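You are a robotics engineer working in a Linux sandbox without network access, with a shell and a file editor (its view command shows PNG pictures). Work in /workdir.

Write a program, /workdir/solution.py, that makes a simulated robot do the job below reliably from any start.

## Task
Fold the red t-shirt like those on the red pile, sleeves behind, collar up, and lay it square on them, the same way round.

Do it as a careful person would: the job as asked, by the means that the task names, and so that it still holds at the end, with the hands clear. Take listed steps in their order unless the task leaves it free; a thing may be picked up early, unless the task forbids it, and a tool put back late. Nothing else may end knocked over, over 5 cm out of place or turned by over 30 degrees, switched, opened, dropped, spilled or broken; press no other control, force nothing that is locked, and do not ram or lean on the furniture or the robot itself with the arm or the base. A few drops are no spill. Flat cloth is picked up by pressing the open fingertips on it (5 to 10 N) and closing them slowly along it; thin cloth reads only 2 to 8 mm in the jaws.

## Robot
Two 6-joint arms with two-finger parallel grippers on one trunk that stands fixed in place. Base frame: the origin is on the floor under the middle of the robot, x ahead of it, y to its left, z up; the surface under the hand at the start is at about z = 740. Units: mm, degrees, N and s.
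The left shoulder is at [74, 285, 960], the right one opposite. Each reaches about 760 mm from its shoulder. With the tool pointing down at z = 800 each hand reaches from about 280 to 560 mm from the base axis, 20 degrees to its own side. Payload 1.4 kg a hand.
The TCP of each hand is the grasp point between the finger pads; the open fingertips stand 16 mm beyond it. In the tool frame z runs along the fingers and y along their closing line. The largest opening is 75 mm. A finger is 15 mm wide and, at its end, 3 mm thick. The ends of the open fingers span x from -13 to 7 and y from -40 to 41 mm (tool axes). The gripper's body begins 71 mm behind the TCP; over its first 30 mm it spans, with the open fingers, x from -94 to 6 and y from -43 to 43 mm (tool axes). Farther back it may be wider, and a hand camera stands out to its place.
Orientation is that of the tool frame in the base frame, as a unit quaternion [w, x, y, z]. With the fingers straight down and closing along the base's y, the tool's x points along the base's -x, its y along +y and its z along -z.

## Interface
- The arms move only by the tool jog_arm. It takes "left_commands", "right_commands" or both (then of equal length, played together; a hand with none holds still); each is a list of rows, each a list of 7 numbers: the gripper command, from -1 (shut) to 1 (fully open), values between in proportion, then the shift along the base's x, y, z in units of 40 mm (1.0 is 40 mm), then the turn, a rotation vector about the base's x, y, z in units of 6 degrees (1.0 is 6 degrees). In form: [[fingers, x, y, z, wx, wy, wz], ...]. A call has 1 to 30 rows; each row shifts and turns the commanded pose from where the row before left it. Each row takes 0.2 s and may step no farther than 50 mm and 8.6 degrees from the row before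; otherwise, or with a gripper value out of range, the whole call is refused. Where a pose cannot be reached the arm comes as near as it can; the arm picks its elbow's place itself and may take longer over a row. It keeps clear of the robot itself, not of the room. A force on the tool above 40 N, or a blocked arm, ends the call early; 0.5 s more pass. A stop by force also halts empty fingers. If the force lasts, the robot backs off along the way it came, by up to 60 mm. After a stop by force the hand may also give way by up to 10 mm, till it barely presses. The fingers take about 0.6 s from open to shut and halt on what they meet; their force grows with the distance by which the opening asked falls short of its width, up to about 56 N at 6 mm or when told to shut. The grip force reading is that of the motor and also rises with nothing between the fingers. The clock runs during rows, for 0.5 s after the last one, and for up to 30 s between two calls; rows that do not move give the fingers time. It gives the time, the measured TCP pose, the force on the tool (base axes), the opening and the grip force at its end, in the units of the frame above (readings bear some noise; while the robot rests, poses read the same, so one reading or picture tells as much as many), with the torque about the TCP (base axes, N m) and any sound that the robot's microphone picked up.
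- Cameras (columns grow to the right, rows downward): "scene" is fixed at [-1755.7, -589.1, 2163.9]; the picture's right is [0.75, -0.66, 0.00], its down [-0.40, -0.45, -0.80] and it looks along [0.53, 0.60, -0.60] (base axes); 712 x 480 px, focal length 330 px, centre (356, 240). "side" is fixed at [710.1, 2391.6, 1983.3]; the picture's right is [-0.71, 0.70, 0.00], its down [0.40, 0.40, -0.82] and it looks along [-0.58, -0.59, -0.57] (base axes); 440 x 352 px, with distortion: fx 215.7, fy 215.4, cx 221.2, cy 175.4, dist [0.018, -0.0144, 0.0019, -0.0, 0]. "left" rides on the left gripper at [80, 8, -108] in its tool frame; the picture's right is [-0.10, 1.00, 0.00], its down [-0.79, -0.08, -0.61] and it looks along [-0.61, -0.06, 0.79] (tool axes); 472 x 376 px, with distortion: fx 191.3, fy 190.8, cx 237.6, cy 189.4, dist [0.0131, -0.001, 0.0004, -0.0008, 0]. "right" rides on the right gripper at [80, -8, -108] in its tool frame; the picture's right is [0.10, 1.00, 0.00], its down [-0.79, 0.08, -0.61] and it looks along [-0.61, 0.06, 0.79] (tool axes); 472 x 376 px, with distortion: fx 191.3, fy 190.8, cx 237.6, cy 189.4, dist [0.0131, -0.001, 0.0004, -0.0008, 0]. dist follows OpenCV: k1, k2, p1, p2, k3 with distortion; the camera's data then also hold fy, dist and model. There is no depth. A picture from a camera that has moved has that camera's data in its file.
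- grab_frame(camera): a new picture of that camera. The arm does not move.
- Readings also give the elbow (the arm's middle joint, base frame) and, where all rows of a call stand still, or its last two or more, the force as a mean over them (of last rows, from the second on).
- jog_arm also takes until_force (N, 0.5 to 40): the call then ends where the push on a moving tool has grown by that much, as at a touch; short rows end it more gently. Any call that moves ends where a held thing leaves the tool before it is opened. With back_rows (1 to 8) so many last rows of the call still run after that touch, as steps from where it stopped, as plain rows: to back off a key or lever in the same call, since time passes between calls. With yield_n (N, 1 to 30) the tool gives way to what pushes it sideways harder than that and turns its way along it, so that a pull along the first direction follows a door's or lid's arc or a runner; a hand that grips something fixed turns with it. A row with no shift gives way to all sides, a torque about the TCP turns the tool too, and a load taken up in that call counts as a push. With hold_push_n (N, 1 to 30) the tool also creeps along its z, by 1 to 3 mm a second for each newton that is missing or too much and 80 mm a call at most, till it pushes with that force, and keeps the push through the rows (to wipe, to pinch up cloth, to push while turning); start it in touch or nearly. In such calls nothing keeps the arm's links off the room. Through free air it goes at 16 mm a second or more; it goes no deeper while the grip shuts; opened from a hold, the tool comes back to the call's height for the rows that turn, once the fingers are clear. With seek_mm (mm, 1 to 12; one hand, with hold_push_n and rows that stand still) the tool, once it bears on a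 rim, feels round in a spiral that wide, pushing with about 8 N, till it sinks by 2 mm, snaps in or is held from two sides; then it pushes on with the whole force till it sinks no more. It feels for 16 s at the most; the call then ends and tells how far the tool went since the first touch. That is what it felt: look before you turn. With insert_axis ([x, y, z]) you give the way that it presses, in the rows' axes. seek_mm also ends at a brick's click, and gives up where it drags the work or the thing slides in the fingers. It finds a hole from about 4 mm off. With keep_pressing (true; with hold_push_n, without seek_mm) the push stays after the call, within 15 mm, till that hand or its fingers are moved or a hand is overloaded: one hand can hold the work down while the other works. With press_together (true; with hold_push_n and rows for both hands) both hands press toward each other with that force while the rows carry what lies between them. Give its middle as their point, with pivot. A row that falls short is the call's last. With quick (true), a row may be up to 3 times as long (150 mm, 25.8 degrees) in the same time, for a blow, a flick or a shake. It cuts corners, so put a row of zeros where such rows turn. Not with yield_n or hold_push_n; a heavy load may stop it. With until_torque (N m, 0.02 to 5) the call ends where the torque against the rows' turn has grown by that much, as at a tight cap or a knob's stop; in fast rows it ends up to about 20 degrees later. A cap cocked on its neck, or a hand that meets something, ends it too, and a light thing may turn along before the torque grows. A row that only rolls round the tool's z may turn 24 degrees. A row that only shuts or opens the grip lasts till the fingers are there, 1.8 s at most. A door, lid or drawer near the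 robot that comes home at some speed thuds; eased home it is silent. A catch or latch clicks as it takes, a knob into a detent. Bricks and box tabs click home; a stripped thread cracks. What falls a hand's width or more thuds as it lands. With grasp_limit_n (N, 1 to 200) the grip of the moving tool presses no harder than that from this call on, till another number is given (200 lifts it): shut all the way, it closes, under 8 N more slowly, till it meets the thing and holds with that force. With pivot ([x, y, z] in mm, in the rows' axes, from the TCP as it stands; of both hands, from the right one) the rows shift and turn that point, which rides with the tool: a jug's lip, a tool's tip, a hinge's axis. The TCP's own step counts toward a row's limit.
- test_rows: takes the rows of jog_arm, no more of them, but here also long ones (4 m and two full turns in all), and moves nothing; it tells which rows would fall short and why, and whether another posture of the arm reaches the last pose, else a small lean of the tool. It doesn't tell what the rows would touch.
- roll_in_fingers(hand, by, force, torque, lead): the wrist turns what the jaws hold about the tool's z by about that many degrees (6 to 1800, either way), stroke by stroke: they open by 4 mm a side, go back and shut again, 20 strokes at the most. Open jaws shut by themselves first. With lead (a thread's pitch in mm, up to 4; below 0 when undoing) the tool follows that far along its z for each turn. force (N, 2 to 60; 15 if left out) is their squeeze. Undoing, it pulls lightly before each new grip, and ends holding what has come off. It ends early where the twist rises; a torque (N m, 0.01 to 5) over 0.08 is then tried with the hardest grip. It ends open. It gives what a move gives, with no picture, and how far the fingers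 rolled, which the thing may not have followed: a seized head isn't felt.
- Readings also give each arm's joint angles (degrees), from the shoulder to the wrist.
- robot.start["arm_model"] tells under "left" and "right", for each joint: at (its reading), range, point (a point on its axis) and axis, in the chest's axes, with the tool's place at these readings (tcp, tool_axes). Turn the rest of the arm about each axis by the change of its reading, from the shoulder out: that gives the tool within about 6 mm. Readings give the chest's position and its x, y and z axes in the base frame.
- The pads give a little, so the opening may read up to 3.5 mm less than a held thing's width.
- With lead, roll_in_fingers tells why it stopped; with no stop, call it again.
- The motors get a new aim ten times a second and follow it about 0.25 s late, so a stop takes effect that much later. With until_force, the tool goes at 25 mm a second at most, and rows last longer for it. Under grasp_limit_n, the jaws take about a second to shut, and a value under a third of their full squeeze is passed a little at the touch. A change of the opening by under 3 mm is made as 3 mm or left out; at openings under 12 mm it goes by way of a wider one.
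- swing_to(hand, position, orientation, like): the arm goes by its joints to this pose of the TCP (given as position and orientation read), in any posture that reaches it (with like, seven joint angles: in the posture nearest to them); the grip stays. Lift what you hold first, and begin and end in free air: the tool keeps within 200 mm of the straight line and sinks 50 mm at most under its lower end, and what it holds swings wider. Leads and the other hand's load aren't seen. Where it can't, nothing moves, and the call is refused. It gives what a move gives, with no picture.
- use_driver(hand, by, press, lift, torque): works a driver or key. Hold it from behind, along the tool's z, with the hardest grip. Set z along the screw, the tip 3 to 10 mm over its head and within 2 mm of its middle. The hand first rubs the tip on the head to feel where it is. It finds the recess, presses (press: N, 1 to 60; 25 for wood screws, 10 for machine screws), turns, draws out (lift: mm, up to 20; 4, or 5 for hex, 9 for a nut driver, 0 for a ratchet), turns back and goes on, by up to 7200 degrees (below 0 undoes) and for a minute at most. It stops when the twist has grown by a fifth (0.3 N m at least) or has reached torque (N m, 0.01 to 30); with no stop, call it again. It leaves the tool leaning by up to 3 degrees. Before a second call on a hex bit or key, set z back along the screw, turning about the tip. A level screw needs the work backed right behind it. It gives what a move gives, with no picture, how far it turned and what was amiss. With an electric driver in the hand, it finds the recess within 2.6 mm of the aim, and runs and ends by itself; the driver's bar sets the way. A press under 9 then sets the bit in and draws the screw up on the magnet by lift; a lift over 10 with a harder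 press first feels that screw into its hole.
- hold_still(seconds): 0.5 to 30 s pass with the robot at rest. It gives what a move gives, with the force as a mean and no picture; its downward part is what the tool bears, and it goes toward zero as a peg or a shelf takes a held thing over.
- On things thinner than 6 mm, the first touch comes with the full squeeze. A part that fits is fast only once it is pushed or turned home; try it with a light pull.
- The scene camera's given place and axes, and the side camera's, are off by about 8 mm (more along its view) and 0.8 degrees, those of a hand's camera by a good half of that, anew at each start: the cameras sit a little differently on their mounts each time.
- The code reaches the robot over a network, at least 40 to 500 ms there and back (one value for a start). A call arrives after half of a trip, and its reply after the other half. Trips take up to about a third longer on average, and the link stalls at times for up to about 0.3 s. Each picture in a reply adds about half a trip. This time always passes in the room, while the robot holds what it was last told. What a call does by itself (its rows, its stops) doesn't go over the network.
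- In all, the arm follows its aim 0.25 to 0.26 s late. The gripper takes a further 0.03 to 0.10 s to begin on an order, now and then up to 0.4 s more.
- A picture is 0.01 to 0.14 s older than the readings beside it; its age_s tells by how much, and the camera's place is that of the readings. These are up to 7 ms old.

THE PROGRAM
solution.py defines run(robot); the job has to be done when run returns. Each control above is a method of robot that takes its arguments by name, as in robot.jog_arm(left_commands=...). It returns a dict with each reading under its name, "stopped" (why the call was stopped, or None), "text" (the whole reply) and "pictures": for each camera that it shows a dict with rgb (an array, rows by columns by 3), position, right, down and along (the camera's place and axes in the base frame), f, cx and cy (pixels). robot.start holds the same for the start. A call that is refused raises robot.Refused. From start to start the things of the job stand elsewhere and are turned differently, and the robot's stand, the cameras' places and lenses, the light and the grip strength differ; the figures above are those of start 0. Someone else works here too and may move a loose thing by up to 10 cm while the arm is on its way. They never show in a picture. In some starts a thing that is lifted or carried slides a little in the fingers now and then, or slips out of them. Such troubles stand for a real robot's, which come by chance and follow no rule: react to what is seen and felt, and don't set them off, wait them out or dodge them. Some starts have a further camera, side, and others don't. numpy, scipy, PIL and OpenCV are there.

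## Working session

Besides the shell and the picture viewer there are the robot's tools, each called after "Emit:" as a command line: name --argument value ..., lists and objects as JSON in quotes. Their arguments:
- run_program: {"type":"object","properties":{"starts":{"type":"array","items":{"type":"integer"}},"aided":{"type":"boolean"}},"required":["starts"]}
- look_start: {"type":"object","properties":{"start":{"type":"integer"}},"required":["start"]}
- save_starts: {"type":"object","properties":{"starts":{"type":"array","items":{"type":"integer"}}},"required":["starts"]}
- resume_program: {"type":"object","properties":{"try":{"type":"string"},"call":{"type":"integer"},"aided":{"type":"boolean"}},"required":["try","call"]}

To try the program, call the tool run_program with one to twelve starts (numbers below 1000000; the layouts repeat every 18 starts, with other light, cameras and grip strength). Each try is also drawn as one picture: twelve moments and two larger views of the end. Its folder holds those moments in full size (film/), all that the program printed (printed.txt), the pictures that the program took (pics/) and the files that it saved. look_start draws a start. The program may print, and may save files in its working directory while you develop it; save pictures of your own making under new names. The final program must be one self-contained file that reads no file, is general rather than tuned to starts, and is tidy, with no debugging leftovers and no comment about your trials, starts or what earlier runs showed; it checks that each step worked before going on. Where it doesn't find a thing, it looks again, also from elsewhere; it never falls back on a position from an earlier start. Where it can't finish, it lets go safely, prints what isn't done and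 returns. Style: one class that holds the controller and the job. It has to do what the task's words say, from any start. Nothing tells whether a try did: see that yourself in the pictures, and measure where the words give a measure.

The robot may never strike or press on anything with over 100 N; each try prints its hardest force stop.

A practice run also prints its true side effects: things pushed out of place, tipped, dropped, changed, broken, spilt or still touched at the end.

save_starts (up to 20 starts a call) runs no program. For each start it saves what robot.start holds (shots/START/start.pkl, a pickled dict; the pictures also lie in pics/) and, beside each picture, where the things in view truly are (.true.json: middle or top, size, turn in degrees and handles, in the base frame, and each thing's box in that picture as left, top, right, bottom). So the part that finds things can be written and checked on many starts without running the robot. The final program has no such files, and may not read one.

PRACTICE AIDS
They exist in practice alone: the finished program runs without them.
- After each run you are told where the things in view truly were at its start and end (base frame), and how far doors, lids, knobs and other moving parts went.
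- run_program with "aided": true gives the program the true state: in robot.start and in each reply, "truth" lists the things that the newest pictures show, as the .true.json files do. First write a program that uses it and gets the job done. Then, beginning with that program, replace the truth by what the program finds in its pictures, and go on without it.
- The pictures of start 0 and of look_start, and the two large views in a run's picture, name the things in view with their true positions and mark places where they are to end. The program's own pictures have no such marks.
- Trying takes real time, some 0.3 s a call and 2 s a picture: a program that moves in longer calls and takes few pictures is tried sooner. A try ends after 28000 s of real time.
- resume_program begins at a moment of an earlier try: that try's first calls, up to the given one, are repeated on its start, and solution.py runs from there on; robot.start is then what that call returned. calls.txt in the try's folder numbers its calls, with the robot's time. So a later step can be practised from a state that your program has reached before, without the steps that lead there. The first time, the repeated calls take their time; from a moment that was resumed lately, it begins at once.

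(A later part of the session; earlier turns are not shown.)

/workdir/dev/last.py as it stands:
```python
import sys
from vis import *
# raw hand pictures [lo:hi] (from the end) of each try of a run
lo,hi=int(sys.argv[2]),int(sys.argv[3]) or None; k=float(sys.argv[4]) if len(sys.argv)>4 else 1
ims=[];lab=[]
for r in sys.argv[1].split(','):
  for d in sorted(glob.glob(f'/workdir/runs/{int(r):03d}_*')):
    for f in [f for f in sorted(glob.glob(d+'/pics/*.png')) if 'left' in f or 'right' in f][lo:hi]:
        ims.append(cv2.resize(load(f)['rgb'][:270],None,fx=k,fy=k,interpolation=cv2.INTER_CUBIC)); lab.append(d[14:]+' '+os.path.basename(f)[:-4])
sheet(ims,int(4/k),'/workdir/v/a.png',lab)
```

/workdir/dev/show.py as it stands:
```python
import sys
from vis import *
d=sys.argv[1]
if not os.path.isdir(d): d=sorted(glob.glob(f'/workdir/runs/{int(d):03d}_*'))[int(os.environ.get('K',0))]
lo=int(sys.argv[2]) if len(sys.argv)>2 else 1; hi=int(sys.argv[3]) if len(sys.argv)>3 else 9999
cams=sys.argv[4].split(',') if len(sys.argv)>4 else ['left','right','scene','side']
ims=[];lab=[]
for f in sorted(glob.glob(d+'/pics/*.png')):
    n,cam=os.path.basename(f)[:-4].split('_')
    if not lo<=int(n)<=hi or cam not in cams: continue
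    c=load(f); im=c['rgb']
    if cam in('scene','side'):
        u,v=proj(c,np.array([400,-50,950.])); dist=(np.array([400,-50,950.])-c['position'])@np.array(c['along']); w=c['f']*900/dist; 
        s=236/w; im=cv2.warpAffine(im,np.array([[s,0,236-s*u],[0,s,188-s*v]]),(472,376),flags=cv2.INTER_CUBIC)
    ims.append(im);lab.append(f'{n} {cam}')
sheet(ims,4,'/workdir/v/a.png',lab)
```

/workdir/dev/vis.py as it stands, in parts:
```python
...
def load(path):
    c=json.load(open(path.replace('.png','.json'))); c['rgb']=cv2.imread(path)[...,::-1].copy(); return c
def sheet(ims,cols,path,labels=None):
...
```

```bash
cd /workdir/src; cat c_ctl.py; cat x_dev.py
```

```text
# ------------------------------------------------------ controller and job

class ShirtFolder:
    """Moves both hands, measures what the hand cameras see, and does the job step by step."""

    def __init__(self, robot):
        self.robot, self.state = robot, robot.start
        self.arms = {hand: read_arm(robot.start, hand) for hand in HANDS}
        self.errors = {hand: np.zeros(24) for hand in HANDS}
        self.gaps = {hand: self.state[f"{hand}_gripper_width"] for hand in HANDS}
        self.holding, self.sent, self.aims = (), {}, {}
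        self.start_from_readings()

    # ---- readings

    def joints(self, hand):
        return np.radians(self.state[f"{hand}_joint angles"])[JOINTS]

    def joint_error(self, hand, joints):
        return joint_errors(self.arms[hand], joints) @ self.errors[hand][:18]

    def start_from_readings(self):
        for hand in HANDS:
            turn = Rotation.from_quat(np.roll(self.state[f"{hand}_orientation"], -1))
            self.sent[hand] = np.array(self.state[f"{hand}_position"]), turn.as_matrix()
            self.aims[hand] = self.joints(hand) + self.joint_error(hand, self.joints(hand))

    def fingertips(self, hand, joints=None):
        """Where the fingertips are at these true joint angles (left out: now), and the tool's axes."""
        if joints is None:
            joints = self.joints(hand) + self.joint_error(hand, self.joints(hand))
        place, axes = forward(self.arms[hand], joints)[:2]
        return place + FINGERTIP * axes[:, 2], axes

    def aimed(self, hand):
        return self.fingertips(hand, self.aims[hand])

    def lag(self, hand):
        return np.array(self.state[f"{hand}_position"]) - self.sent[hand][0]

    def has_cloth(self, hand):
        return 0.5 < self.state[f"{hand}_gripper_width"] < 15

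    # ---- poses

    def solve(self, hand, point, axes, joints=None):
        if joints is None:
            joints = np.radians([-self.bearing(hand, point), 20, 90, 50, 90, 0])
        return inverse(self.arms[hand], point - FINGERTIP * axes[:, 2], axes, joints)

    def reaches(self, hand, point, axes, slack=0.03):
        got, got_axes = self.fingertips(hand, self.solve(hand, point, axes))
        return np.linalg.norm(got - point) < 1 and np.linalg.norm(rotation_vector(got_axes @ axes.T)) < slack

    def bearing(self, hand, point):
        return heading_of(point - self.arms[hand]["points"][0])

    def pose(self, hand, point, yaw, least_lean=0):
        """A pose with the fingertips at the point, leant away from the shoulder as little as it takes."""
        point = np.asarray(point, float)
        for lean in range(least_lean, 126, 5):
            axes = tool_axes(yaw, lean, self.bearing(hand, point))
            if self.reaches(hand, point, axes):
                break
        return point, axes

    def pinch_pose(self, hand, point, yaw, most_lean=48):
        """A pose with both fingertips on the surface at the point, as near to upright and to the yaw as it can be.

        Pressed down, the fingertips slide a little away from the shoulder. Leant further, the camera would touch.
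        """
        bearing = self.bearing(hand, point)
        options = [(lean, share * (bearing - yaw)) for lean in range(0, most_lean + 1, 3) for share in (0, 0.15, 0.3, 0.5, 0.75, 1)]
        for lean, swing in sorted(options, key=lambda option: option[0] + abs(option[1])):
            tip, axes = point - 5 * axes_of(bearing)[0] + 7 * np.sin(np.radians(lean)) * UP, tool_axes(yaw + swing, lean)
            if self.reaches(hand, tip - 15 * UP, axes) and self.reaches(hand, tip + 12 * UP, axes):
                return tip, axes
        return None

    # ---- motion

    def plan(self, stop, hands):
        """Rows of true joint angles and finger gaps that lead from the last aim to a stop."""
        pace, begin = stop.get("pace", 45), {hand: self.aimed(hand) for hand in hands}
        goal, count = dict(begin), stop.get("rows", 1)
        for hand in set(hands) & set(stop):
            goal[hand] = self.fingertips(hand, self.solve(hand, *stop[hand]))
        shifts = {hand: (goal[hand][0] - begin[hand][0], rotation_vector(goal[hand][1] @ begin[hand][1].T)) for hand in hands}
        for shift, turn in shifts.values():
            count = max(count, int(np.ceil(max(np.linalg.norm(shift) / pace, np.degrees(np.linalg.norm(turn)) / 7.5))))
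        rows = [{} for _ in range(count)]
        for hand, (shift, turn) in shifts.items():
            wanted = np.broadcast_to(stop.get("gap", self.gaps[hand]), 2)[HANDS.index(hand)]
            gaps = np.linspace(self.gaps[hand], wanted if hand in stop else self.gaps[hand], count + 1)
            for n, row in enumerate(rows, 1):
                if hand in stop:
                    self.aims[hand] = self.solve(hand, begin[hand][0] + shift * n / count,
                                                 rotation(turn * n / count) @ begin[hand][1], self.aims[hand])
                row[hand] = self.aims[hand], gaps[n]
            self.gaps[hand] = gaps[-1]
        return rows

    def commands(self, row):
        """The jog_arm rows (mostly one) that take the commanded poses to a planned row."""
        steps = {}
        for hand, (joints, gap) in row.items():
            place, axes = forward(self.arms[hand], joints - self.joint_error(hand, joints))[:2]
            turn = np.degrees(rotation_vector(axes @ self.sent[hand][1].T))
            steps[hand], self.sent[hand] = (gap / 37.5 - 1, place - self.sent[hand][0], turn), (place, axes)
        count = 1 + int(max(max(np.linalg.norm(shift) / 49.5, np.linalg.norm(turn) / 8.5) for _, shift, turn in steps.values()))
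        return [{hand: [min(grip, 1.0), *(shift / 40 / count), *(turn / 6 / count)]
                 for hand, (grip, shift, turn) in steps.items()}] * count

    def jog(self, rows):
        self.state = self.robot.jog_arm(**{f"{hand}_commands": [row[hand] for row in rows] for hand in rows[0]})

    def move(self, *stops, tries=3):
        """Go through the stops: dicts with a pose per hand and, if wanted, a finger gap, a pace and a least row count."""
        hands = [hand for hand in HANDS if any(hand in stop for stop in stops)] or HANDS
        track = [(number, row, command) for number, stop in enumerate(stops)
                 for row in self.plan(stop, hands) for command in self.commands(row)]
        for first in range(0, len(track), 30):
            part = track[first:first + 30]
            self.jog([command for _, _, command in part])
            cut_short = self.state["stopped"] or "out of reach" in self.state["text"]
            dropped = [hand for hand in self.holding if not self.has_cloth(hand)]
            if not cut_short and not dropped:
                continue
            self.start_from_readings()
            number, row, _ = min(part, key=lambda entry: sum(
                np.linalg.norm(self.fingertips(hand, joints)[0] - self.aimed(hand)[0])
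                + abs(gap - self.state[f"{hand}_gripper_width"]) for hand, (joints, gap) in entry[1].items()))
            self.gaps.update({hand: gap for hand, (_, gap) in row.items()})
            if dropped:
                raise RuntimeError(f"the shirt slipped out of the {dropped[0]} hand")
            if tries == 0:
                raise RuntimeError(f"the arms were stopped: {self.state['stopped'] or 'out of reach'}")
            rest = stops[number + (not self.state["stopped"]):]
            return self.move(*rest, tries=tries - 1) if rest else None

    def both(self, points, yaws, least_lean=0, **options):
        """A stop for both hands."""
        leans = np.broadcast_to(least_lean, 2)
        return {**{hand: self.pose(hand, *wanted) for hand, *wanted in zip(HANDS, points, yaws, leans)}, **options}

    def shifted(self, poses, by, **options):
        return {**{hand: (point + by, axes) for hand, (point, axes) in poses.items()}, **options}

    # ---- looking

    def picture(self, hand):
        camera = self.robot.grab_frame(camera=hand)["pictures"][hand]
        return corrected(camera, camera_errors(self.arms[hand], self.joints(hand), camera) @ self.errors[hand])

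    def view_pose(self, hand, x, y, z=1050, yaw=0, lean=8):
        return vec(x, y, z), tool_axes(yaw, lean, self.bearing(hand, vec(x, y, z)) if yaw else 0)

    def look(self, **places):
        """Pictures from above the table, with the hands at these (x, y)."""
        self.move({**{hand: self.view_pose(hand, *place) for hand, place in places.items()}, "gap": 8})
        return [self.picture(hand) for hand in places]

    def calibrate(self):
        """Find the joints' and the camera mounts' errors from views of the table; give those views."""
        views = [((282, 280), (282, -120)),
                 ((408, 280, 1096, 0, 28), (408, -120, 1096, 0, 28)),
                 ((520, 200, 865, -12, 15), (520, -200, 865, 12, 15)),
                 ((400, 200, 964, 80, 5), (400, -200, 964, -80, 5)),
                 ((400, 380, 844, -90, 0), (400, -200, 844, 90, 0)),
                 ((282, 130), (282, -400))]
        cameras, design = [], np.zeros((2 * len(views), 6, 48 + 12 * len(views)))
        for left, right in views:
            for side, camera in enumerate(self.look(left=left, right=right)):
                n, hand = len(cameras), HANDS[side]
                design[n, :, 24 * side:24 * side + 24] = camera_errors(self.arms[hand], self.joints(hand), camera)
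                design[n, :, 48 + 6 * n:54 + 6 * n] = np.eye(6)
                cameras.append(camera)
        offsets, sag, backlash = [1.2, 0.7, 0.7, 1.5, 1.2, 2], [0.01, 0.05, 0.1, 0.5, 0.5, 0.5], [0.01, 0.1, 0.1, 0.4, 0.4, 0.4]
        per_arm = np.r_[np.radians(offsets + sag + backlash + [0.3] * 3), [2.5] * 3]
        per_picture = np.r_[np.radians([0.15] * 3), [1.0] * 3]
        terms = fit_errors(cameras, design, np.r_[np.tile(per_arm, 2), np.tile(per_picture, len(cameras))])
        for side, hand in enumerate(HANDS):
            self.errors[hand] = terms[24 * side:24 * side + 24]
            self.aims[hand] = self.aims[hand] + self.joint_error(hand, self.aims[hand])
        return [corrected(camera, rows @ terms) for camera, rows in zip(cameras, design)]

    # ---- handling cloth

    def hover(self, points, yaws, gap):
        """Bring the open fingers over the points; give the poses at which they touch."""
        poses = {hand: self.pinch_pose(hand, point, yaw) for hand, point, yaw in zip(HANDS, points, yaws)}
        if not all(poses.values()):
            raise RuntimeError("the hands cannot reach the cloth")
        self.move(self.shifted(poses, 70 * UP, gap=gap))
        return poses

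    def pinch(self, poses):
        """Press the open fingertips on the cloth and close them slowly; give the points that they hold."""
        self.move(self.shifted(poses, 12 * UP, pace=35), self.shifted(poses, -12 * UP, rows=2), self.shifted(poses, -13 * UP),
                  self.shifted(poses, -15 * UP, gap=0, rows=int(max(self.gaps.values()) / 6.5)), {"rows": 2})
        if not all(self.has_cloth(hand) for hand in poses):
            raise RuntimeError("the fingers did not get hold of the cloth")
        self.holding = tuple(poses)
        return np.array([self.fingertips(hand)[0] for hand in poses])

    def stretch(self):
        """Draw the hands apart until the cloth between them is taut; give their level distance."""
        poses = {hand: self.aimed(hand) for hand in HANDS}
        way = unit(at_height(poses["left"][0] - poses["right"][0], 0))
        for extra in range(6, 50, 6):
            self.move({hand: (point + sign * extra * way, axes) for sign, (hand, (point, axes)) in zip((1, -1), poses.items())})
            if (self.lag("left") - self.lag("right")) @ way < -11:
                break
        return (self.fingertips("left")[0] - self.fingertips("right")[0]) @ way

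    def laying(self, ends, way, lengths, yaws, least_lean=0):
        """Stops that lay hanging cloth of these lengths flat while the hands travel this way to the end points."""
        stops = []
        for share in (0, 0.15, 0.35, 0.6, 0.8, 0.93, 1):
            points = [end - (1 - share) * length * way + length * (1 - share ** 1.15) ** (1 / 1.15) * UP
                      for end, length in zip(ends, lengths)]
            stops.append(self.both(points, yaws, least_lean, pace=30 if share < 0.9 else 18))
        return stops

    def let_go(self, sweep=0 * UP):
        poses, self.holding = {hand: self.aimed(hand) for hand in HANDS}, ()
        back = [{hand: (point + sweep - by * axes[:, 2], axes) for hand, (point, axes) in poses.items()} for by in (0, 30, 100)]
        self.move({**poses, "gap": 24}, {"rows": 2}, {**back[0], "pace": 10}, {**back[1], "pace": 20}, back[2])


import os, pickle, time, builtins, traceback
np.set_printoptions(precision=1, suppress=True, linewidth=200, legacy='1.25')
REAL = os.getcwd().startswith('/workdir/runs')
START = int(os.getcwd().split('start')[-1].split('_')[0]) if REAL else int(os.environ.get('S', 0))
def print(*a):
    a = [({k: np.round(v, 1) for k, v in x.items()} if isinstance(x, dict) else round(x, 1) if isinstance(x, float) else x) for x in a]
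    if REAL:
        with open('log.txt', 'a') as f: builtins.print(*a, file=f)
    else: builtins.print(*a)
def I(v): return str([int(round(x)) for x in v]).replace(',', '')
class Spy:
    def __init__(s, r): s.r = r; s.n = 0; s.start = r.start; s.truth = {}
    def __getattr__(s, name):
        def call(**kw):
            s.n += 1; out = getattr(s.r, name)(**kw)
            for t in out.get('truth', []): s.truth[(t['name'][0], t['centre'][2] > 760 and 'size' in t and 'neck' not in t)] = t
            return out
        return call
class Dev(ShirtFolder):
    def __init__(s, robot):
        super().__init__(Spy(robot)); s.t0 = time.time(); s.views = []
    @property
    def T(s): return s.robot.truth[('r', False)]
    def jog(s, rows):
        super().jog(rows); L = s.state
        extra = [l for l in L['text'].split('\n') if l and not l.startswith(('time', 'left_', 'right_', 'chest')) and 'joints allow' not in l]
        if REAL and (s.holding or extra or L['stopped'] or min(s.gaps.values()) == 0 or s.fingertips('right')[0][2] < 770):
            print(f"#{s.robot.n} {time.time() - s.t0:.0f}s t{L['time']}", L['stopped'] or '', *[f"{h[0]}{I(s.fingertips(h)[0])} e{I(s.lag(h))} w{L[h + '_gripper_width']}" for h in rows[0]], *extra)
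    def mark(s, tag):
        print('==', tag)
        if REAL and tag != 'pushed':
            s.robot.grab_frame(camera='scene')
            if 'side' in s.robot.start['pictures'] and tag in ('side hang', 'reverse', 'tuck'): s.robot.grab_frame(camera='side')
            if tag in ('side hang', 'reverse', 'down', 'tuck'):
                s.views = []; [s.picture(h) for h in HANDS]; pickle.dump((s.views, 786, None, dict(s.robot.truth)), open(f'mark{s.robot.n:03d}.pkl', 'wb'))
            print('   truth', I(s.T['neck']), *[I(c) for c in s.T['own_corners']])
    def survey(s, y, height, *a):
        s.views = []; out = super().survey(y, height, *a)
        pickle.dump((s.views, height, out, dict(s.robot.truth)), open(f'view{s.robot.n:03d}.pkl', 'wb'))
        print(f'   view{s.robot.n:03d}', *[(I(t['neck']) + ' '.join(I(c) for c in t['own_corners']) + f" open {t['lies_open']} top {t['top_z']}") if 'neck' in t else (I(t['centre']), t['yaw'] + 90) for t in s.robot.truth.values()])
        return out
    def picture(s, hand):
        c = super().picture(hand); s.views.append(c); return c
    def calibrate(s):
        c = super().calibrate(); pickle.dump((c, 744, None, dict(s.robot.truth)), open('view000.pkl', 'wb'))
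        print('   cal', *[np.r_[np.degrees(e[:6]), e[21:]] for e in s.errors.values()]); return c
    def pinch(s, poses):
        print('   pinch at', *[I(p) + I([heading_of(-R[:, 0]), np.degrees(np.arccos(-R[2, 2]))]) for p, R in poses.values()])
        if REAL:
            s.views = []; [s.picture(h) for h in poses]; pickle.dump((s.views, 744, poses, dict(s.robot.truth)), open(f'hover{s.robot.n:03d}.pkl', 'wb'))
        return super().pinch(poses)
    def save(s, tag, **kw):
        print('== saved', tag, s.robot.n)
        if REAL: pickle.dump(dict(kw, errors=s.errors, arms=s.arms, n=s.robot.n), open(f'state_{tag}.pkl', 'wb'))
RUN = int(os.getcwd().split('runs/')[-1][:3]) if REAL else int(os.environ.get('R', 0))
def run(robot):
    st = pickle.load(open(f'/workdir/runs/{RESUME}_start{START}/state_pushed.pkl', 'rb')) if RESUME and REAL else None
    if st and 'arm_model' not in robot.start:
        robot.start['arm_model'] = pickle.load(open(f'/workdir/shots/{START}/start.pkl', 'rb'))['arm_model']
    d = Dev(robot); configure(d)
    try:
        if st:
            d.errors, d.arms, d.robot.n = st['errors'], st['arms'], st['n']; d.start_from_readings(); d.gaps = {h: 8 for h in HANDS}
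            d.robot.grab_frame(camera='scene')
            d.finish(st['home'], st['pile'], st['shape'])
        else: d.job()
    except Exception: print(traceback.format_exc())
```

View /workdir/v/a.png

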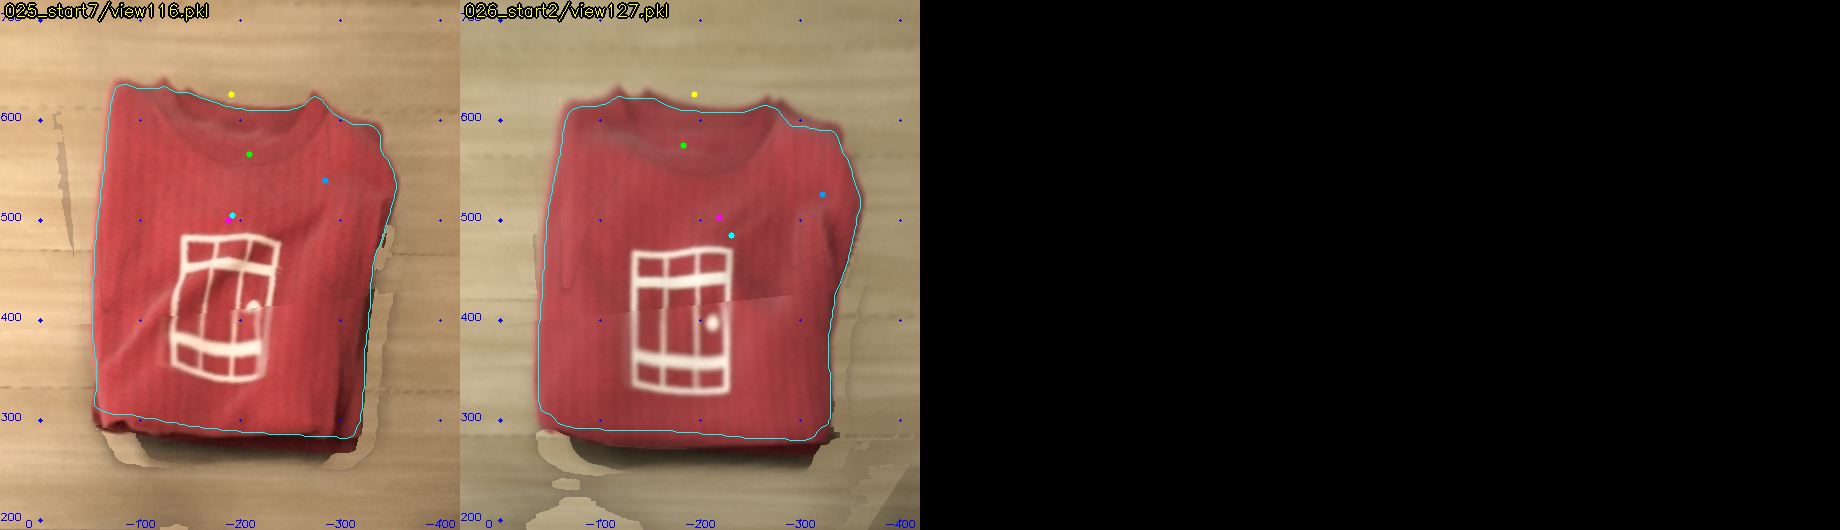

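```bash
cd /workdir/src; cat last.py; cat show.py; ls ../runs/025_start7 ../runs/025_start7/pics; cat ../runs/025_start7/log.txt; cat ../runs/026_start2/log.txt
```

```text
from show import *
def after(run,tag):
    n=pickle.load(open(run+f'/state_{tag}.pkl','rb'))['n']
    v=sorted(glob.glob(run+'/view*.pkl'))
    return [p for p in v if int(p[-7:-4])>=n][0]
if __name__=='__main__':
    runs=[r for a in sys.argv[1:] for r in sorted(glob.glob(f'/workdir/runs/{a}*')) if os.path.exists(r+'/state_laid.pkl')]
    show([after(r,'laid') for r in runs],4,(190,720),(-420,40),1.0,'/workdir/v/a.png')
    runs=[r for r in runs if os.path.exists(r+'/state_pushed.pkl')]
    if runs: show([after(r,'pushed') for r in runs],2,(200,720),(-380,560),1.3,'/workdir/v/b.png')
from dv import *
def show(paths,cols=2,X=(150,850),Y=(-420,600),res=1.7,out='/workdir/v/a.png'):
    ims=[];labs=[]
    for p in paths:
        cams,z,o,T=pickle.load(open(p,'rb'))
        pic=Pic(cams,z,X,Y,res)
        if isinstance(o,dict) and 'outline' in o: pic.line(o['outline'][::3],closed=True)
        elif isinstance(o,dict):
            for h,(q,R) in o.items(): pic.line([q-20*R[:,1],q+20*R[:,1]],(255,255,255)); pic.dot(q,(255,255,255),2)
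        for t in T.values():
            if 'neck' in t:
                pic.dot(t['neck'],(255,255,0))
                for c,k in zip(t['own_corners'],[(0,255,0),(0,160,255),(255,0,255),(0,255,255)]): pic.dot(c,k)
        ims.append(pic.im); labs.append(p.split('runs/')[-1])
    sheet(ims,cols,out,labs)
if __name__=='__main__':
    show([p for a in sys.argv[1:] for p in sorted(glob.glob('/workdir/runs/'+a+'.pkl'))])
../runs/025_start7:
calls.txt
film
film.png
hover091.pkl
log.txt
mark098.pkl
mark103.pkl
mark107.pkl
pics
printed.txt
solution.py
state_laid.pkl
state_reverse.pkl
view116.pkl

../runs/025_start7/pics:
105_left.json
105_left.png
106_scene.json
106_scene.png
108_left.json
108_left.png
109_right.json
109_right.png
115_scene.json
115_scene.png
116_left.json
116_left.png
117_right.json
117_right.png
121_scene.json
121_scene.png
122_left.json
122_left.png
123_right.json
123_right.png
125_scene.json
125_scene.png
126_left.json
126_left.png
127_right.json
127_right.png
133_right.json
133_right.png
135_right.json
135_right.png
137_right.json
137_right.png
   BOX {'heading': -4.7, 'foot': array([278.1, 248.3,   0. ]), 'width': 512.3, 'length': 350.1} [[631.6 275.6]
 [609.8 131.7]] weft -5.5 warp -7.5
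   side [282.2 103.9   0. ] [526.6  74.1   0. ] 345.1 -7.0
   pinch at [278 107 740][15 0] [523 71 743][40 24]
#92 48s t185.2 stopped in row 10 (left hand): the held thing left the tool; the commanded pose is now the measured one l[282 104 745] e[3 -3 20] w20.7 r[534 83 758] e[11 11 29] w39.2 stopped in row 10 (left hand): the held thing left the tool; the commanded pose is now the measured one
#93 88s t188.5  l[284 102 742] e[5 -4 17] w2.0 r[531 82 753] e[8 11 24] w6.2
#94 135s t193.4  l[333 18 1319] e[5 2 -8] w2.0 r[555 -59 1299] e[-7 9 -12] w5.7
#95 143s t194.3  l[331 18 1316] e[9 0 -11] w2.0 r[558 -62 1301] e[-10 8 -9] w5.7
== side hang
   truth [621 -47 1200] [587 -52 915] [587 -44 1255] [490 -68 1118] [537 20 839]
#99 233s t203.5  l[323 -48 1075] e[3 -10 6] w2.0 r[555 -72 1060] e[-5 -18 6] w5.1
#100 245s t205.0  l[322 -37 1065] e[2 1 -6] w2.0 r[554 -60 1048] e[-5 -6 -6] w5.1
== reverse
   truth [634 -34 929] [565 -207 790] [571 -75 993] [496 -113 877] [505 -192 780]
== saved reverse 103
#104 314s t211.7  l[308 -305 811] e[5 2 1] w2.0 r[542 -306 808] e[-1 1 -3] w4.6
== down
   truth [628 -173 781] [566 -209 781] [540 -282 783] [500 -185 797] [505 -192 780]
== saved laid 109
   view116 [626 -191 781][566 -209 781] [540 -285 784] [500 -188 797] [505 -192 780] open 0.27 top 827.0 ('[481 -200 769]', -4.0) ('[484 -206 749]', -6.0)
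   BOX {'heading': -3.7, 'foot': array([273.8, 236.5,   0. ]), 'width': 501.8, 'length': 347.5} [[623.7 263.5]
 [607.1 117.9]] weft -5.0 warp -6.5
   side [280.1  85.1   0. ] [525.   59.4   0. ] 343.8 -6.0
   pinch at [277 89 740][15 0] [521 56 743][40 21]
#103 53s t195.5 stopped in row 10 (left hand): the held thing left the tool; the commanded pose is now the measured one l[278 86 747] e[2 -2 22] w20.8 r[525 60 751] e[4 4 24] w40.2 stopped in row 10 (left hand): the held thing left the tool; the commanded pose is now the measured one
#104 102s t198.9  l[280 84 743] e[4 -4 18] w3.0 r[524 63 747] e[2 7 20] w8.4
#105 172s t203.8  l[331 22 1319] e[7 3 -8] w2.7 r[551 -56 1298] e[-2 8 -14] w8.1
#106 184s t204.7  l[327 23 1318] e[10 2 -9] w2.7 r[552 -58 1303] e[-7 8 -8] w8.1
== side hang
   truth [610 -60 1208] [596 -63 947] [558 -58 1291] [491 -48 1136] [528 -4 842]
#110 284s t213.3  l[315 -46 1076] e[0 -11 6] w2.4 r[547 -70 1062] e[-6 -18 7] w7.8
#111 295s t214.7  l[316 -37 1065] e[2 -2 -5] w2.4 r[549 -56 1048] e[-3 -6 -6] w7.8
== reverse
   truth [631 -44 936] [574 -183 781] [550 -64 1038] [496 -103 893] [487 -229 783]
== saved reverse 114
#115 380s t221.7  l[301 -312 803] e[6 1 1] w2.4 r[535 -315 801] e[1 -3 0] w7.8
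== down
   truth [626 -189 781] [575 -183 781] [530 -320 797] [504 -219 784] [485 -231 780]
== saved laid 120
   view127 [626 -194 781][575 -183 781] [526 -322 795] [503 -219 783] [485 -231 780] open 0.3 top 823.0 ('[483 -203 769]', -5.0) ('[484 -210 749]', -6.0)
```

```bash
cd /workdir/src; cat a_geo.py b_see.py
```

```text
"""Folds a red t-shirt like those on the red pile and lays it on them.

Lengths are in mm, in the robot's base frame. Headings, yaws and leans are in degrees.
"""
import cv2
import numpy as np
from scipy import ndimage
from scipy.spatial.transform import Rotation

HANDS = ("left", "right")
UP = np.array([0.0, 0.0, 1.0])
TABLE = 740.0           # height of the table top
FINGERTIP = 16.0        # the fingertips stand this far beyond the TCP
JOINTS = [0, 1, 3, 4, 5, 6]     # the six real joints among the seven readings


# ---------------------------------------------------------------- geometry

def vec(*values):
    return np.array(values, float)


def unit(vector):
    return vector / np.linalg.norm(vector)


def rotation(vector):
    return cv2.Rodrigues(np.asarray(vector, float))[0]


def rotation_vector(matrix):
    return Rotation.from_matrix(matrix).as_rotvec()


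def axes_of(heading):
    """The level unit vectors along a heading and to the left of it."""
    c, s = np.cos(np.radians(heading)), np.sin(np.radians(heading))
    return vec(c, s, 0), vec(-s, c, 0)


def heading_of(vector):
    return np.degrees(np.arctan2(vector[1], vector[0]))


def at_height(point, z):
    return vec(point[0], point[1], z)


def tool_axes(yaw, lean=0.0, toward=None):
    """Fingers down and closing across the yaw, then leant so that they point `toward`."""
    across = axes_of(yaw if toward is None else toward)[1]
    return rotation(-np.radians(lean) * across) @ rotation(np.radians(yaw) * UP) @ np.diag([-1.0, 1, -1])


# -------------------------------------------------------------- kinematics

def read_arm(start, hand):
    model = start["arm_model"][hand]
    chest, frame = np.array(start["chest position"]), np.array(start["chest axes"]).T
    limits = np.array(model["range"])[JOINTS] + [4, -4]
    limits[2, 0] = 30       # a straighter elbow is close to singular
    axes = np.array(model["axis"])[JOINTS] @ frame.T
    return {"at": np.radians(model["at"])[JOINTS],
            "limits": np.radians(limits).T,
            "points": np.array(model["point"])[JOINTS] @ frame.T + chest,
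            "axes": axes / np.linalg.norm(axes, axis=1)[:, None],
            "tcp": frame @ model["tcp"] + chest,
            "tool": Rotation.from_matrix(frame @ np.array(model["tool_axes"]).T).as_matrix()}


def forward(arm, joints):
    """The tool's place and axes, and the joints' points and axes, at these joint angles."""
    turn, shift, points, axes = np.eye(3), np.zeros(3), [], []
    for point, axis, angle in zip(arm["points"], arm["axes"], joints - arm["at"]):
        points.append(turn @ point + shift)
        axes.append(turn @ axis)
        turn = turn @ rotation(axis * angle)
        shift = points[-1] - turn @ point
    return turn @ arm["tcp"] + shift, turn @ arm["tool"], np.array(points), np.array(axes)


def inverse(arm, place, axes, joints):
    """Joint angles that reach the place, with the tool's axes as near as the limits allow."""
    weight = 10.0
    joints = np.clip(joints, *arm["limits"])
    for _ in range(40):
        now, now_axes, points, hinges = forward(arm, joints)
        error = np.r_[place - now, weight * rotation_vector(axes @ now_axes.T)]
        jacobian = np.vstack([np.cross(hinges, now - points).T, weight * hinges.T])
        damping = 20 + 30 * np.linalg.norm(error[:3])
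        free, step = np.ones(6, bool), np.zeros(6)
        for _ in range(4):
            part = jacobian[:, free]
            rest = error - jacobian[:, ~free] @ step[~free]
            step[free] = np.linalg.solve(part.T @ part + damping * np.eye(free.sum()), part.T @ rest)
            allowed = np.clip(joints + step, *arm["limits"]) - joints
            blocked, step = np.abs(allowed - step) > 1e-9, allowed
            if not blocked.any():
                break
            free &= ~blocked
        joints = joints + step * min(1, 0.4 / max(np.abs(step).max(), 1e-9))
        if np.abs(step).max() < 1e-3:
            break
    return joints


def joint_errors(arm, joints):
    """Matrix from an arm's 18 error terms (offset, sag, backlash) to its joints' errors."""
    place, axes, points, hinges = forward(arm, joints)
    links = [(1, 1.2, (points[1] + points[2]) / 2), (2, 1.0, (points[2] + points[3]) / 2),
             (4, 0.5, points[4]), (5, 0.8, place - 110 * axes[:, 2])]
    torque = sum(0.0098 * mass * (np.cross(UP, centre - points) * hinges).sum(1) * (np.arange(6) <= last)
                 for last, mass, centre in links)
    return np.hstack([np.eye(6), np.diag(torque), np.diag(np.tanh(torque / 0.08))])


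def camera_errors(arm, joints, camera):
    """Matrix from those terms and the mount's six to the turn and shift of the hand's camera."""
    _, axes, points, hinges = forward(arm, joints)
    jacobian = np.vstack([hinges.T, np.cross(hinges, camera["position"] - points).T])
    return np.hstack([jacobian @ joint_errors(arm, joints), np.kron(np.eye(2), axes)])


# ---------------------------------------------------------------- pictures

def corrected(camera, error):
    turn = rotation(error[:3])
    return {**camera, "position": camera["position"] + error[3:],
            **{name: turn @ camera[name] for name in ("right", "down", "along")}}


def sample(camera, image, points):
    """The image's values where the camera sees the points; zero outside the picture."""
    rays = (points - camera["position"]).astype("f4")
    depth = np.maximum(rays @ np.float32(camera["along"]), 1)
    x, y = rays @ np.float32(camera["right"]) / depth, rays @ np.float32(camera["down"]) / depth
    k1, k2, p1, p2, k3 = camera.get("dist", (0, 0, 0, 0, 0))
    r2 = np.minimum(x * x + y * y, 4)
    gain = 1 + r2 * (k1 + r2 * (k2 + r2 * k3))
    column = camera["cx"] + camera["f"] * (x * gain + 2 * p1 * x * y + p2 * (r2 + 2 * x * x))
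    row = camera["cy"] + camera.get("fy", camera["f"]) * (y * gain + 2 * p2 * x * y + p1 * (r2 + 2 * y * y))
    return cv2.remap(image, (column - 0.5).astype("f4"), (row - 0.5).astype("f4"), cv2.INTER_LINEAR)


def grown(mask, by):
    return cv2.dilate(mask.astype("u1"), np.ones((2 * by + 1, 2 * by + 1))) > 0


def colour_layers(rgb):
    """Per pixel: redness (0 to 1), log brightness, is bare wood, is not hidden by the robot."""
    log = np.log(rgb.astype("f4") + 6)
    smooth = cv2.GaussianBlur(log, (0, 0), 1)
    warm, yellow, bright = smooth[..., 0] - smooth[..., 1], smooth[..., 1] - smooth[..., 2], smooth.mean(2)
    red = warm > 0.55
    likely = ~red & (yellow > 0.17) & (bright > 4.3)
    if not likely.any():
        likely = np.ones_like(red)
    warm0, yellow0, bright0 = (np.median(layer[likely]) for layer in (warm, yellow, bright))
    wood = (np.abs(warm - warm0) < 0.11) & (np.abs(yellow - yellow0) < 0.15) & (bright > bright0 - 0.55)
    rim = grown(red, 3) & (bright > bright0 - 1) & (warm > warm0 - 0.05)
    robot = grown((warm < warm0 - 0.03) & (yellow < yellow0 - 0.12) & (bright < bright0 - 0.45), 3)
    known = red | wood | rim & grown(wood, 4)
    return np.dstack([np.clip((warm - 0.3) / 0.5, 0, 1), log.mean(2), ~grown(~wood, 1), known & ~robot]).astype("f4")


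def table_features(camera, layers, points, blur, grain_weight):
    """The cloth's outline and the wood's grain as one camera sees them on the table, and their weights."""
    def soften(image, sigma=blur):
        return cv2.GaussianBlur(image, (0, 0), sigma)

    rays = (points - camera["position"]).astype("f4")
    distance = np.linalg.norm(rays, axis=2)
    quality = np.clip(-rays[..., 2] / distance * (400 / distance) ** 2, 0, 1)
    cloth, table = sample(camera, layers, points + 7 * UP), sample(camera, layers, points)
    known = soften(cloth[..., 3])
    outline = soften(cloth[..., 0] * cloth[..., 3]) / (known + 1e-3)
    wood = (table[..., 2] > 0.99).astype("f4")
    shade, bare = table[..., 1] * wood, soften(wood)
    grain = soften(shade) / (bare + 1e-3) - soften(shade, 4 * blur) / (soften(wood, 4 * blur) + 1e-3)
    weights = [np.clip(5 * known - 4, 0, 1) * (0.15 if grain_weight else 1), np.clip(5 * bare - 4, 0, 1) * grain_weight]
    return [outline / 0.12, grain / 0.012], quality * np.array(weights), rays


def fit_errors(cameras, design, spread):
    """The error terms with which all cameras agree on the table (Gauss-Newton, coarse to fine).

    design[n] takes the terms to the turn and shift of camera n; spread holds their likely sizes.
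    """
    layers = [colour_layers(camera["rgb"]) for camera in cameras]
    terms, flat = np.zeros(len(spread)), np.vstack(design)
    for cell, blur, grain_weight in [(10, 24, 0)] * 3 + [(6, 12, 0)] * 3 + [(4, 6, 0.3)] * 3 + [(3, 3, 1)] * 4:
        points = np.dstack(np.broadcast_arrays(*np.ogrid[230:860:cell, -700:600:cell], TABLE))
        views = [table_features(corrected(camera, rows @ terms), layer, points, blur / cell, grain_weight)
                 for camera, layer, rows in zip(cameras, layers, design)]
        values, weights, rays = (np.array(part, "f4") for part in zip(*views))
        normal, gradient = np.zeros((len(flat), len(flat))), np.zeros(len(flat))
        for value, weight in zip(values.swapaxes(0, 1), weights.swapaxes(0, 1)):
            def mean(images):
                return (images * weight).sum(0) / (weight.sum(0) + 1e-6)

            weight /= 1 + (value - mean(value)) ** 2
            slope_x, slope_y = (mean(slope) for slope in np.gradient(value, cell, axis=(1, 2)))
            used = ((weight > 0.02).sum(0) > 1) & (np.hypot(slope_x, slope_y) > 0.01)
            slope, residual, weighted = np.c_[slope_x[used], slope_y[used]], value - mean(value), []
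            for n, ray in enumerate(rays[:, used]):
                pull = np.c_[slope, -(slope * ray[:, :2]).sum(1) / ray[:, 2]]
                jacobian, block = -np.c_[np.cross(ray, pull), pull].astype(float), slice(6 * n, 6 * n + 6)
                weighted.append(jacobian * weight[n][used][:, None])
                normal[block, block] += weighted[-1].T @ jacobian
                gradient[block] += weighted[-1].T @ residual[n][used]
            weighted = np.hstack(weighted)
            normal -= weighted.T @ (weighted / (weight.sum(0)[used][:, None] + 1e-6))
        trust = (cell / blur) ** 2 / 12
        terms -= 1.3 * np.linalg.solve(trust * flat.T @ normal @ flat + np.diag(spread ** -2.0),
                                       trust * flat.T @ gradient + terms / spread ** 2)
    return terms


# ------------------------------------------------------- shapes on the table

CELL = 2.0
GRID = np.dstack(np.broadcast_arrays(*np.ogrid[100:940:CELL, -900:760:CELL], 0.0))


def red_map(cameras, height):
    """Which cells of the grid look red at this height; near and steep views count the most."""
    points = GRID + height * UP
    total, weight = 0, 1e-9
    for camera in cameras:
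        seen = sample(camera, colour_layers(camera["rgb"]), points)
        rays = (points - camera["position"]) / 400
        quality = (rays[..., 2] ** 2 / (rays ** 2).sum(2) ** 2) ** 2 * (seen[..., 3] > 0.99)
        total, weight = total + quality * seen[..., 0], weight + quality
    return ndimage.binary_opening(cv2.GaussianBlur(total / weight, (0, 0), 0.7) > 0.5, np.ones((2, 2)))


def red_shapes(cameras, height, span=(-np.inf, np.inf)):
    """The red things of this height within this span of y, each with its outline, its area and its print."""
    def filled(cells):
        return ndimage.binary_fill_holes(ndimage.binary_closing(cells, np.ones((13, 13))))

    red = red_map(cameras, height)
    within = (GRID[..., 1] > span[0]) & (GRID[..., 1] < span[1])
    labels, count = ndimage.label(filled(red) & filled(red_map(cameras, TABLE + 4)) & within)
    shapes = []
    for mask in (labels == n for n in range(1, count + 1)):
        if mask.sum() * CELL ** 2 > 15000:
            edge = max(cv2.findContours(mask.astype("u1"), cv2.RETR_EXTERNAL, cv2.CHAIN_APPROX_NONE)[0], key=len)
            pale = ndimage.binary_erosion(mask, iterations=3) & ~red
            patches = ndimage.label(grown(pale, 5))[0] * pale
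            largest = pale & (patches == np.bincount(patches[pale], minlength=1).argmax())
            shapes.append({"outline": evenly(GRID[edge[::-1, 0, 1], edge[::-1, 0, 0], :2]),
                           "area": GRID[mask][:, :2], "print": GRID[largest][:, :2]})
    return shapes


def evenly(outline):
    """A closed outline, smoothed, running anticlockwise with a point every millimetre."""
    outline = ndimage.gaussian_filter1d(outline, 1.0, axis=0, mode="wrap")
    closed = np.vstack([outline, outline[:1]])
    if (closed[:-1, 0] * closed[1:, 1] - closed[1:, 0] * closed[:-1, 1]).sum() < 0:
        closed = closed[::-1]
    along = np.r_[0, np.cumsum(np.linalg.norm(np.diff(closed, axis=0), axis=1))]
    return np.stack([np.interp(np.arange(along[-1]), along, column) for column in closed.T], 1)


def bends(outline, span):
    """How far the outline turns at each point, judged over this span; corners that jut out are positive."""
    before, after = outline - np.roll(outline, span, 0), np.roll(outline, -span, 0) - outline
    return np.degrees(np.arctan2(before[:, 0] * after[:, 1] - before[:, 1] * after[:, 0], (before * after).sum(1)))


def corners(outline, span, least):
    """Indices of the corners that turn by at least this much."""
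    bend = bends(outline, span)
    return np.flatnonzero((bend == ndimage.maximum_filter1d(bend, 2 * span - 1, mode="wrap")) & (bend > least))


def edge_from(outline, index, first, last):
    """Middle, direction (away from the index) and roughness of the outline between these offsets."""
    points = outline[(index + np.linspace(first, last, 30).astype(int)) % len(outline)]
    middle = points.mean(0)
    _, spread, directions = np.linalg.svd(points - middle)
    return middle, directions[0] * np.sign(directions[0] @ (points[-1] - points[0])), spread[1] / 30 ** 0.5


def crossing(point, direction, other, other_direction):
    return point + direction * np.linalg.solve(np.c_[direction, -other_direction], other - point)[0]


def hem_corners(shape):
    """The hem's corners in a heap, each as (corner, way along the hem, way along the side seam).

    One forms the heap's long tip; the other is the square corner about a hem's width from it.
    """
    outline, middle = shape["outline"], shape["area"].mean(0)
    tip = outline[np.argmax(np.linalg.norm(outline - middle, axis=1))]
    found = []
    for index in corners(outline, 24, 50):
        edges = [edge_from(outline, index, 10 * way, 45 * way) for way in (1, -1)]
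        hem, seam = sorted(edges, key=lambda edge: -edge[1] @ (tip - outline[index]))
        distance = np.linalg.norm(outline[index] - tip)
        if 280 < distance < 470 and abs(hem[1] @ seam[1]) < 0.6 and hem[1] @ (tip - outline[index]) > 0.8 * distance:
            found.append((hem[2] + seam[2] + abs(distance - 370) / 40, crossing(*hem[:2], *seam[:2]), hem[1], seam[1]))
    if not found:
        return None
    square = min(found, key=lambda entry: entry[0])[1:]
    outward = unit(tip - middle)
    way = np.sign(outward[0] * (square[0] - middle)[1] - outward[1] * (square[0] - middle)[0])
    near_tip = np.linalg.norm(outline - tip, axis=1) < 90
    index = np.argmax(np.where(near_tip, outline @ (outward + 0.8 * way * vec(-outward[1], outward[0])), -np.inf))
    point, seam, _ = edge_from(outline, index, 12 * way, 90 * way)
    hem = way * vec(-seam[1], seam[0])
    end = np.percentile((outline[near_tip & ((outline - point) @ hem < 22)] - point) @ seam, 10)
    return (point + end * seam, hem, seam), square


def rectangle(shape, heading=0.0):
    """Heading (near the given one) and middle of a folded shirt's near edge, its width and its length."""
    outline = shape["outline"]
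    steps = np.roll(outline, -10, 0) - np.roll(outline, 10, 0)
    angles = np.arctan2(steps[:, 1], steps[:, 0])
    mean = np.exp(4j * angles).mean()
    for _ in range(3):
        agrees = np.cos(4 * angles - np.angle(mean)) > 0.8
        mean = np.exp(4j * angles[agrees]).mean()
    heading += (np.degrees(np.angle(mean)) / 4 - heading + 45) % 90 - 45
    along, left = axes_of(heading)
    u, v = outline @ along[:2], outline @ left[:2]

    def sides(values, others):
        inner = np.abs(others - (others.max() + others.min()) / 2) < 0.35 * np.ptp(others)
        low = values < (values.max() + values.min()) / 2
        return np.median(values[inner & low]), np.median(values[inner & ~low])

    near, (right_side, left_side) = sides(u, v)[0], sides(v, u)
    return {"heading": heading, "foot": near * along + (left_side + right_side) / 2 * left,
            "width": left_side - right_side, "length": u.max() - near}


def extent(shape, point, way):
    """The two places (lowest first) where the line through the point along `way` leaves the shape."""
    offsets = shape["outline"] - point[:2]
    along = offsets[np.abs(offsets @ vec(-way[1], way[0])) < 12] @ way[:2]
    return np.median(along[along < along.mean()]), np.median(along[along > along.mean()])


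def collar_tips(shape, along, left):
    """The two tips of the collar, left one first, at the far end of a shirt that lies face up."""
    outline = shape["outline"]
    bend = bends(outline, 14)
    middle = shape["print"].mean(0) @ left[:2]
    tips = [i for i in corners(outline, 14, 18) if outline[i] @ along[:2] > (outline @ along[:2]).max() - 70]
    pairs = []
    for a in tips:
        for b in tips:
            span = outline[a] - outline[b]
            misfit = abs(span @ left[:2] - 138) + abs(span @ along[:2]) / 2 + abs((outline[a] + outline[b]) / 2 @ left[:2] - middle) / 2
            if misfit < 50:
                pairs.append((misfit - (bend[a] + bend[b]) / 4, a, b))
    return outline[list(min(pairs)[1:])] if pairs else None


def print_lines(shape, heading):
    """The heading, near the given one, at which the print's straight lines stand out most sharply."""
    def sharpness(angle):
        across = shape["print"] @ axes_of(angle)[1][:2]
        counts = ndimage.gaussian_filter1d(np.bincount((across - across.min()).astype(int) + 5).astype(float), 2)
        return (counts ** 2).sum()

    return max(heading + np.arange(-25, 25.1, 0.5), key=sharpness)
```

```bash
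cd /workdir/src; cat dv.py; cat > raw.py <<'E'
from dv import *
ims=[];labs=[]
for a in sys.argv[2:]:
    for p in sorted(glob.glob('/workdir/runs/'+a+'.pkl')):
        cams=pickle.load(open(p,'rb'))[0]
        for i,c in enumerate(cams): ims.append(cv2.resize(c['rgb'],None,fx=1.3,fy=1.3,interpolation=cv2.INTER_CUBIC)); labs.append(p.split('runs/')[-1]+f' {i}')
sheet(ims,int(sys.argv[1]),'/workdir/v/a.png',labs)
E
python3 raw.py 3 '026*/view127' '026*/mark1[1-2]*' 
```

```text
import pickle,time,sys,glob,json,os
for f in ('a_geo.py','b_see.py'): exec(open('/workdir/src/'+f).read())
np.set_printoptions(precision=1,suppress=True,linewidth=160)
sys.path.append('/workdir/dev')
from vis import sheet
class Pic:
    def __init__(s,cams,z,X=(150,800),Y=(-400,560),res=1.5):
        s.X,s.Y,s.res=X,Y,res
        P=np.dstack(np.broadcast_arrays(np.arange(X[1],X[0],-res)[:,None],np.arange(Y[1],Y[0],-res)[None],float(z)))
        acc=0;W=0
        for c in cams:
            o=sample(c,np.dstack([c['rgb'].astype('f4'),np.ones(c['rgb'].shape[:2],'f4')]),P); r=P-c['position']
            dark=(o[...,:3].max(2)<130)&(o[...,0]<o[...,1]*1.4+4); dark=cv2.dilate(dark.astype('u1'),np.ones((5,5)))
            w=((-r[...,2]*1e5/np.linalg.norm(r,axis=2)**3)**6*(o[...,3]>.99)*np.where(dark,1e-6,1))[...,None]; acc=acc+w*o[...,:3]; W=W+w
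        s.im=np.clip(acc/(W+1e-30),0,255).astype('u1')
        for x in range(100,1000,100):
            for y in range(-900,900,100): s.dot((x,y),(0,0,255),1 if y else 2)
        for x in range(100,1000,100): s.text((x,Y[1]),x)
        for y in range(-900,900,100): s.text((X[0]+3,y+15),y)
    def px(s,p): return (int(round((s.Y[1]-p[1])/s.res)),int(round((s.X[1]-p[0])/s.res)))
    def dot(s,p,c=(0,255,0),r=3): cv2.circle(s.im,s.px(p),r,c,-1)
    def text(s,p,t,c=(0,0,255)): cv2.putText(s.im,str(t),s.px(p),0,.35,c)
    def line(s,P,c=(0,255,255),closed=False): cv2.polylines(s.im,[np.array([s.px(p) for p in P])],closed,c,1)
```

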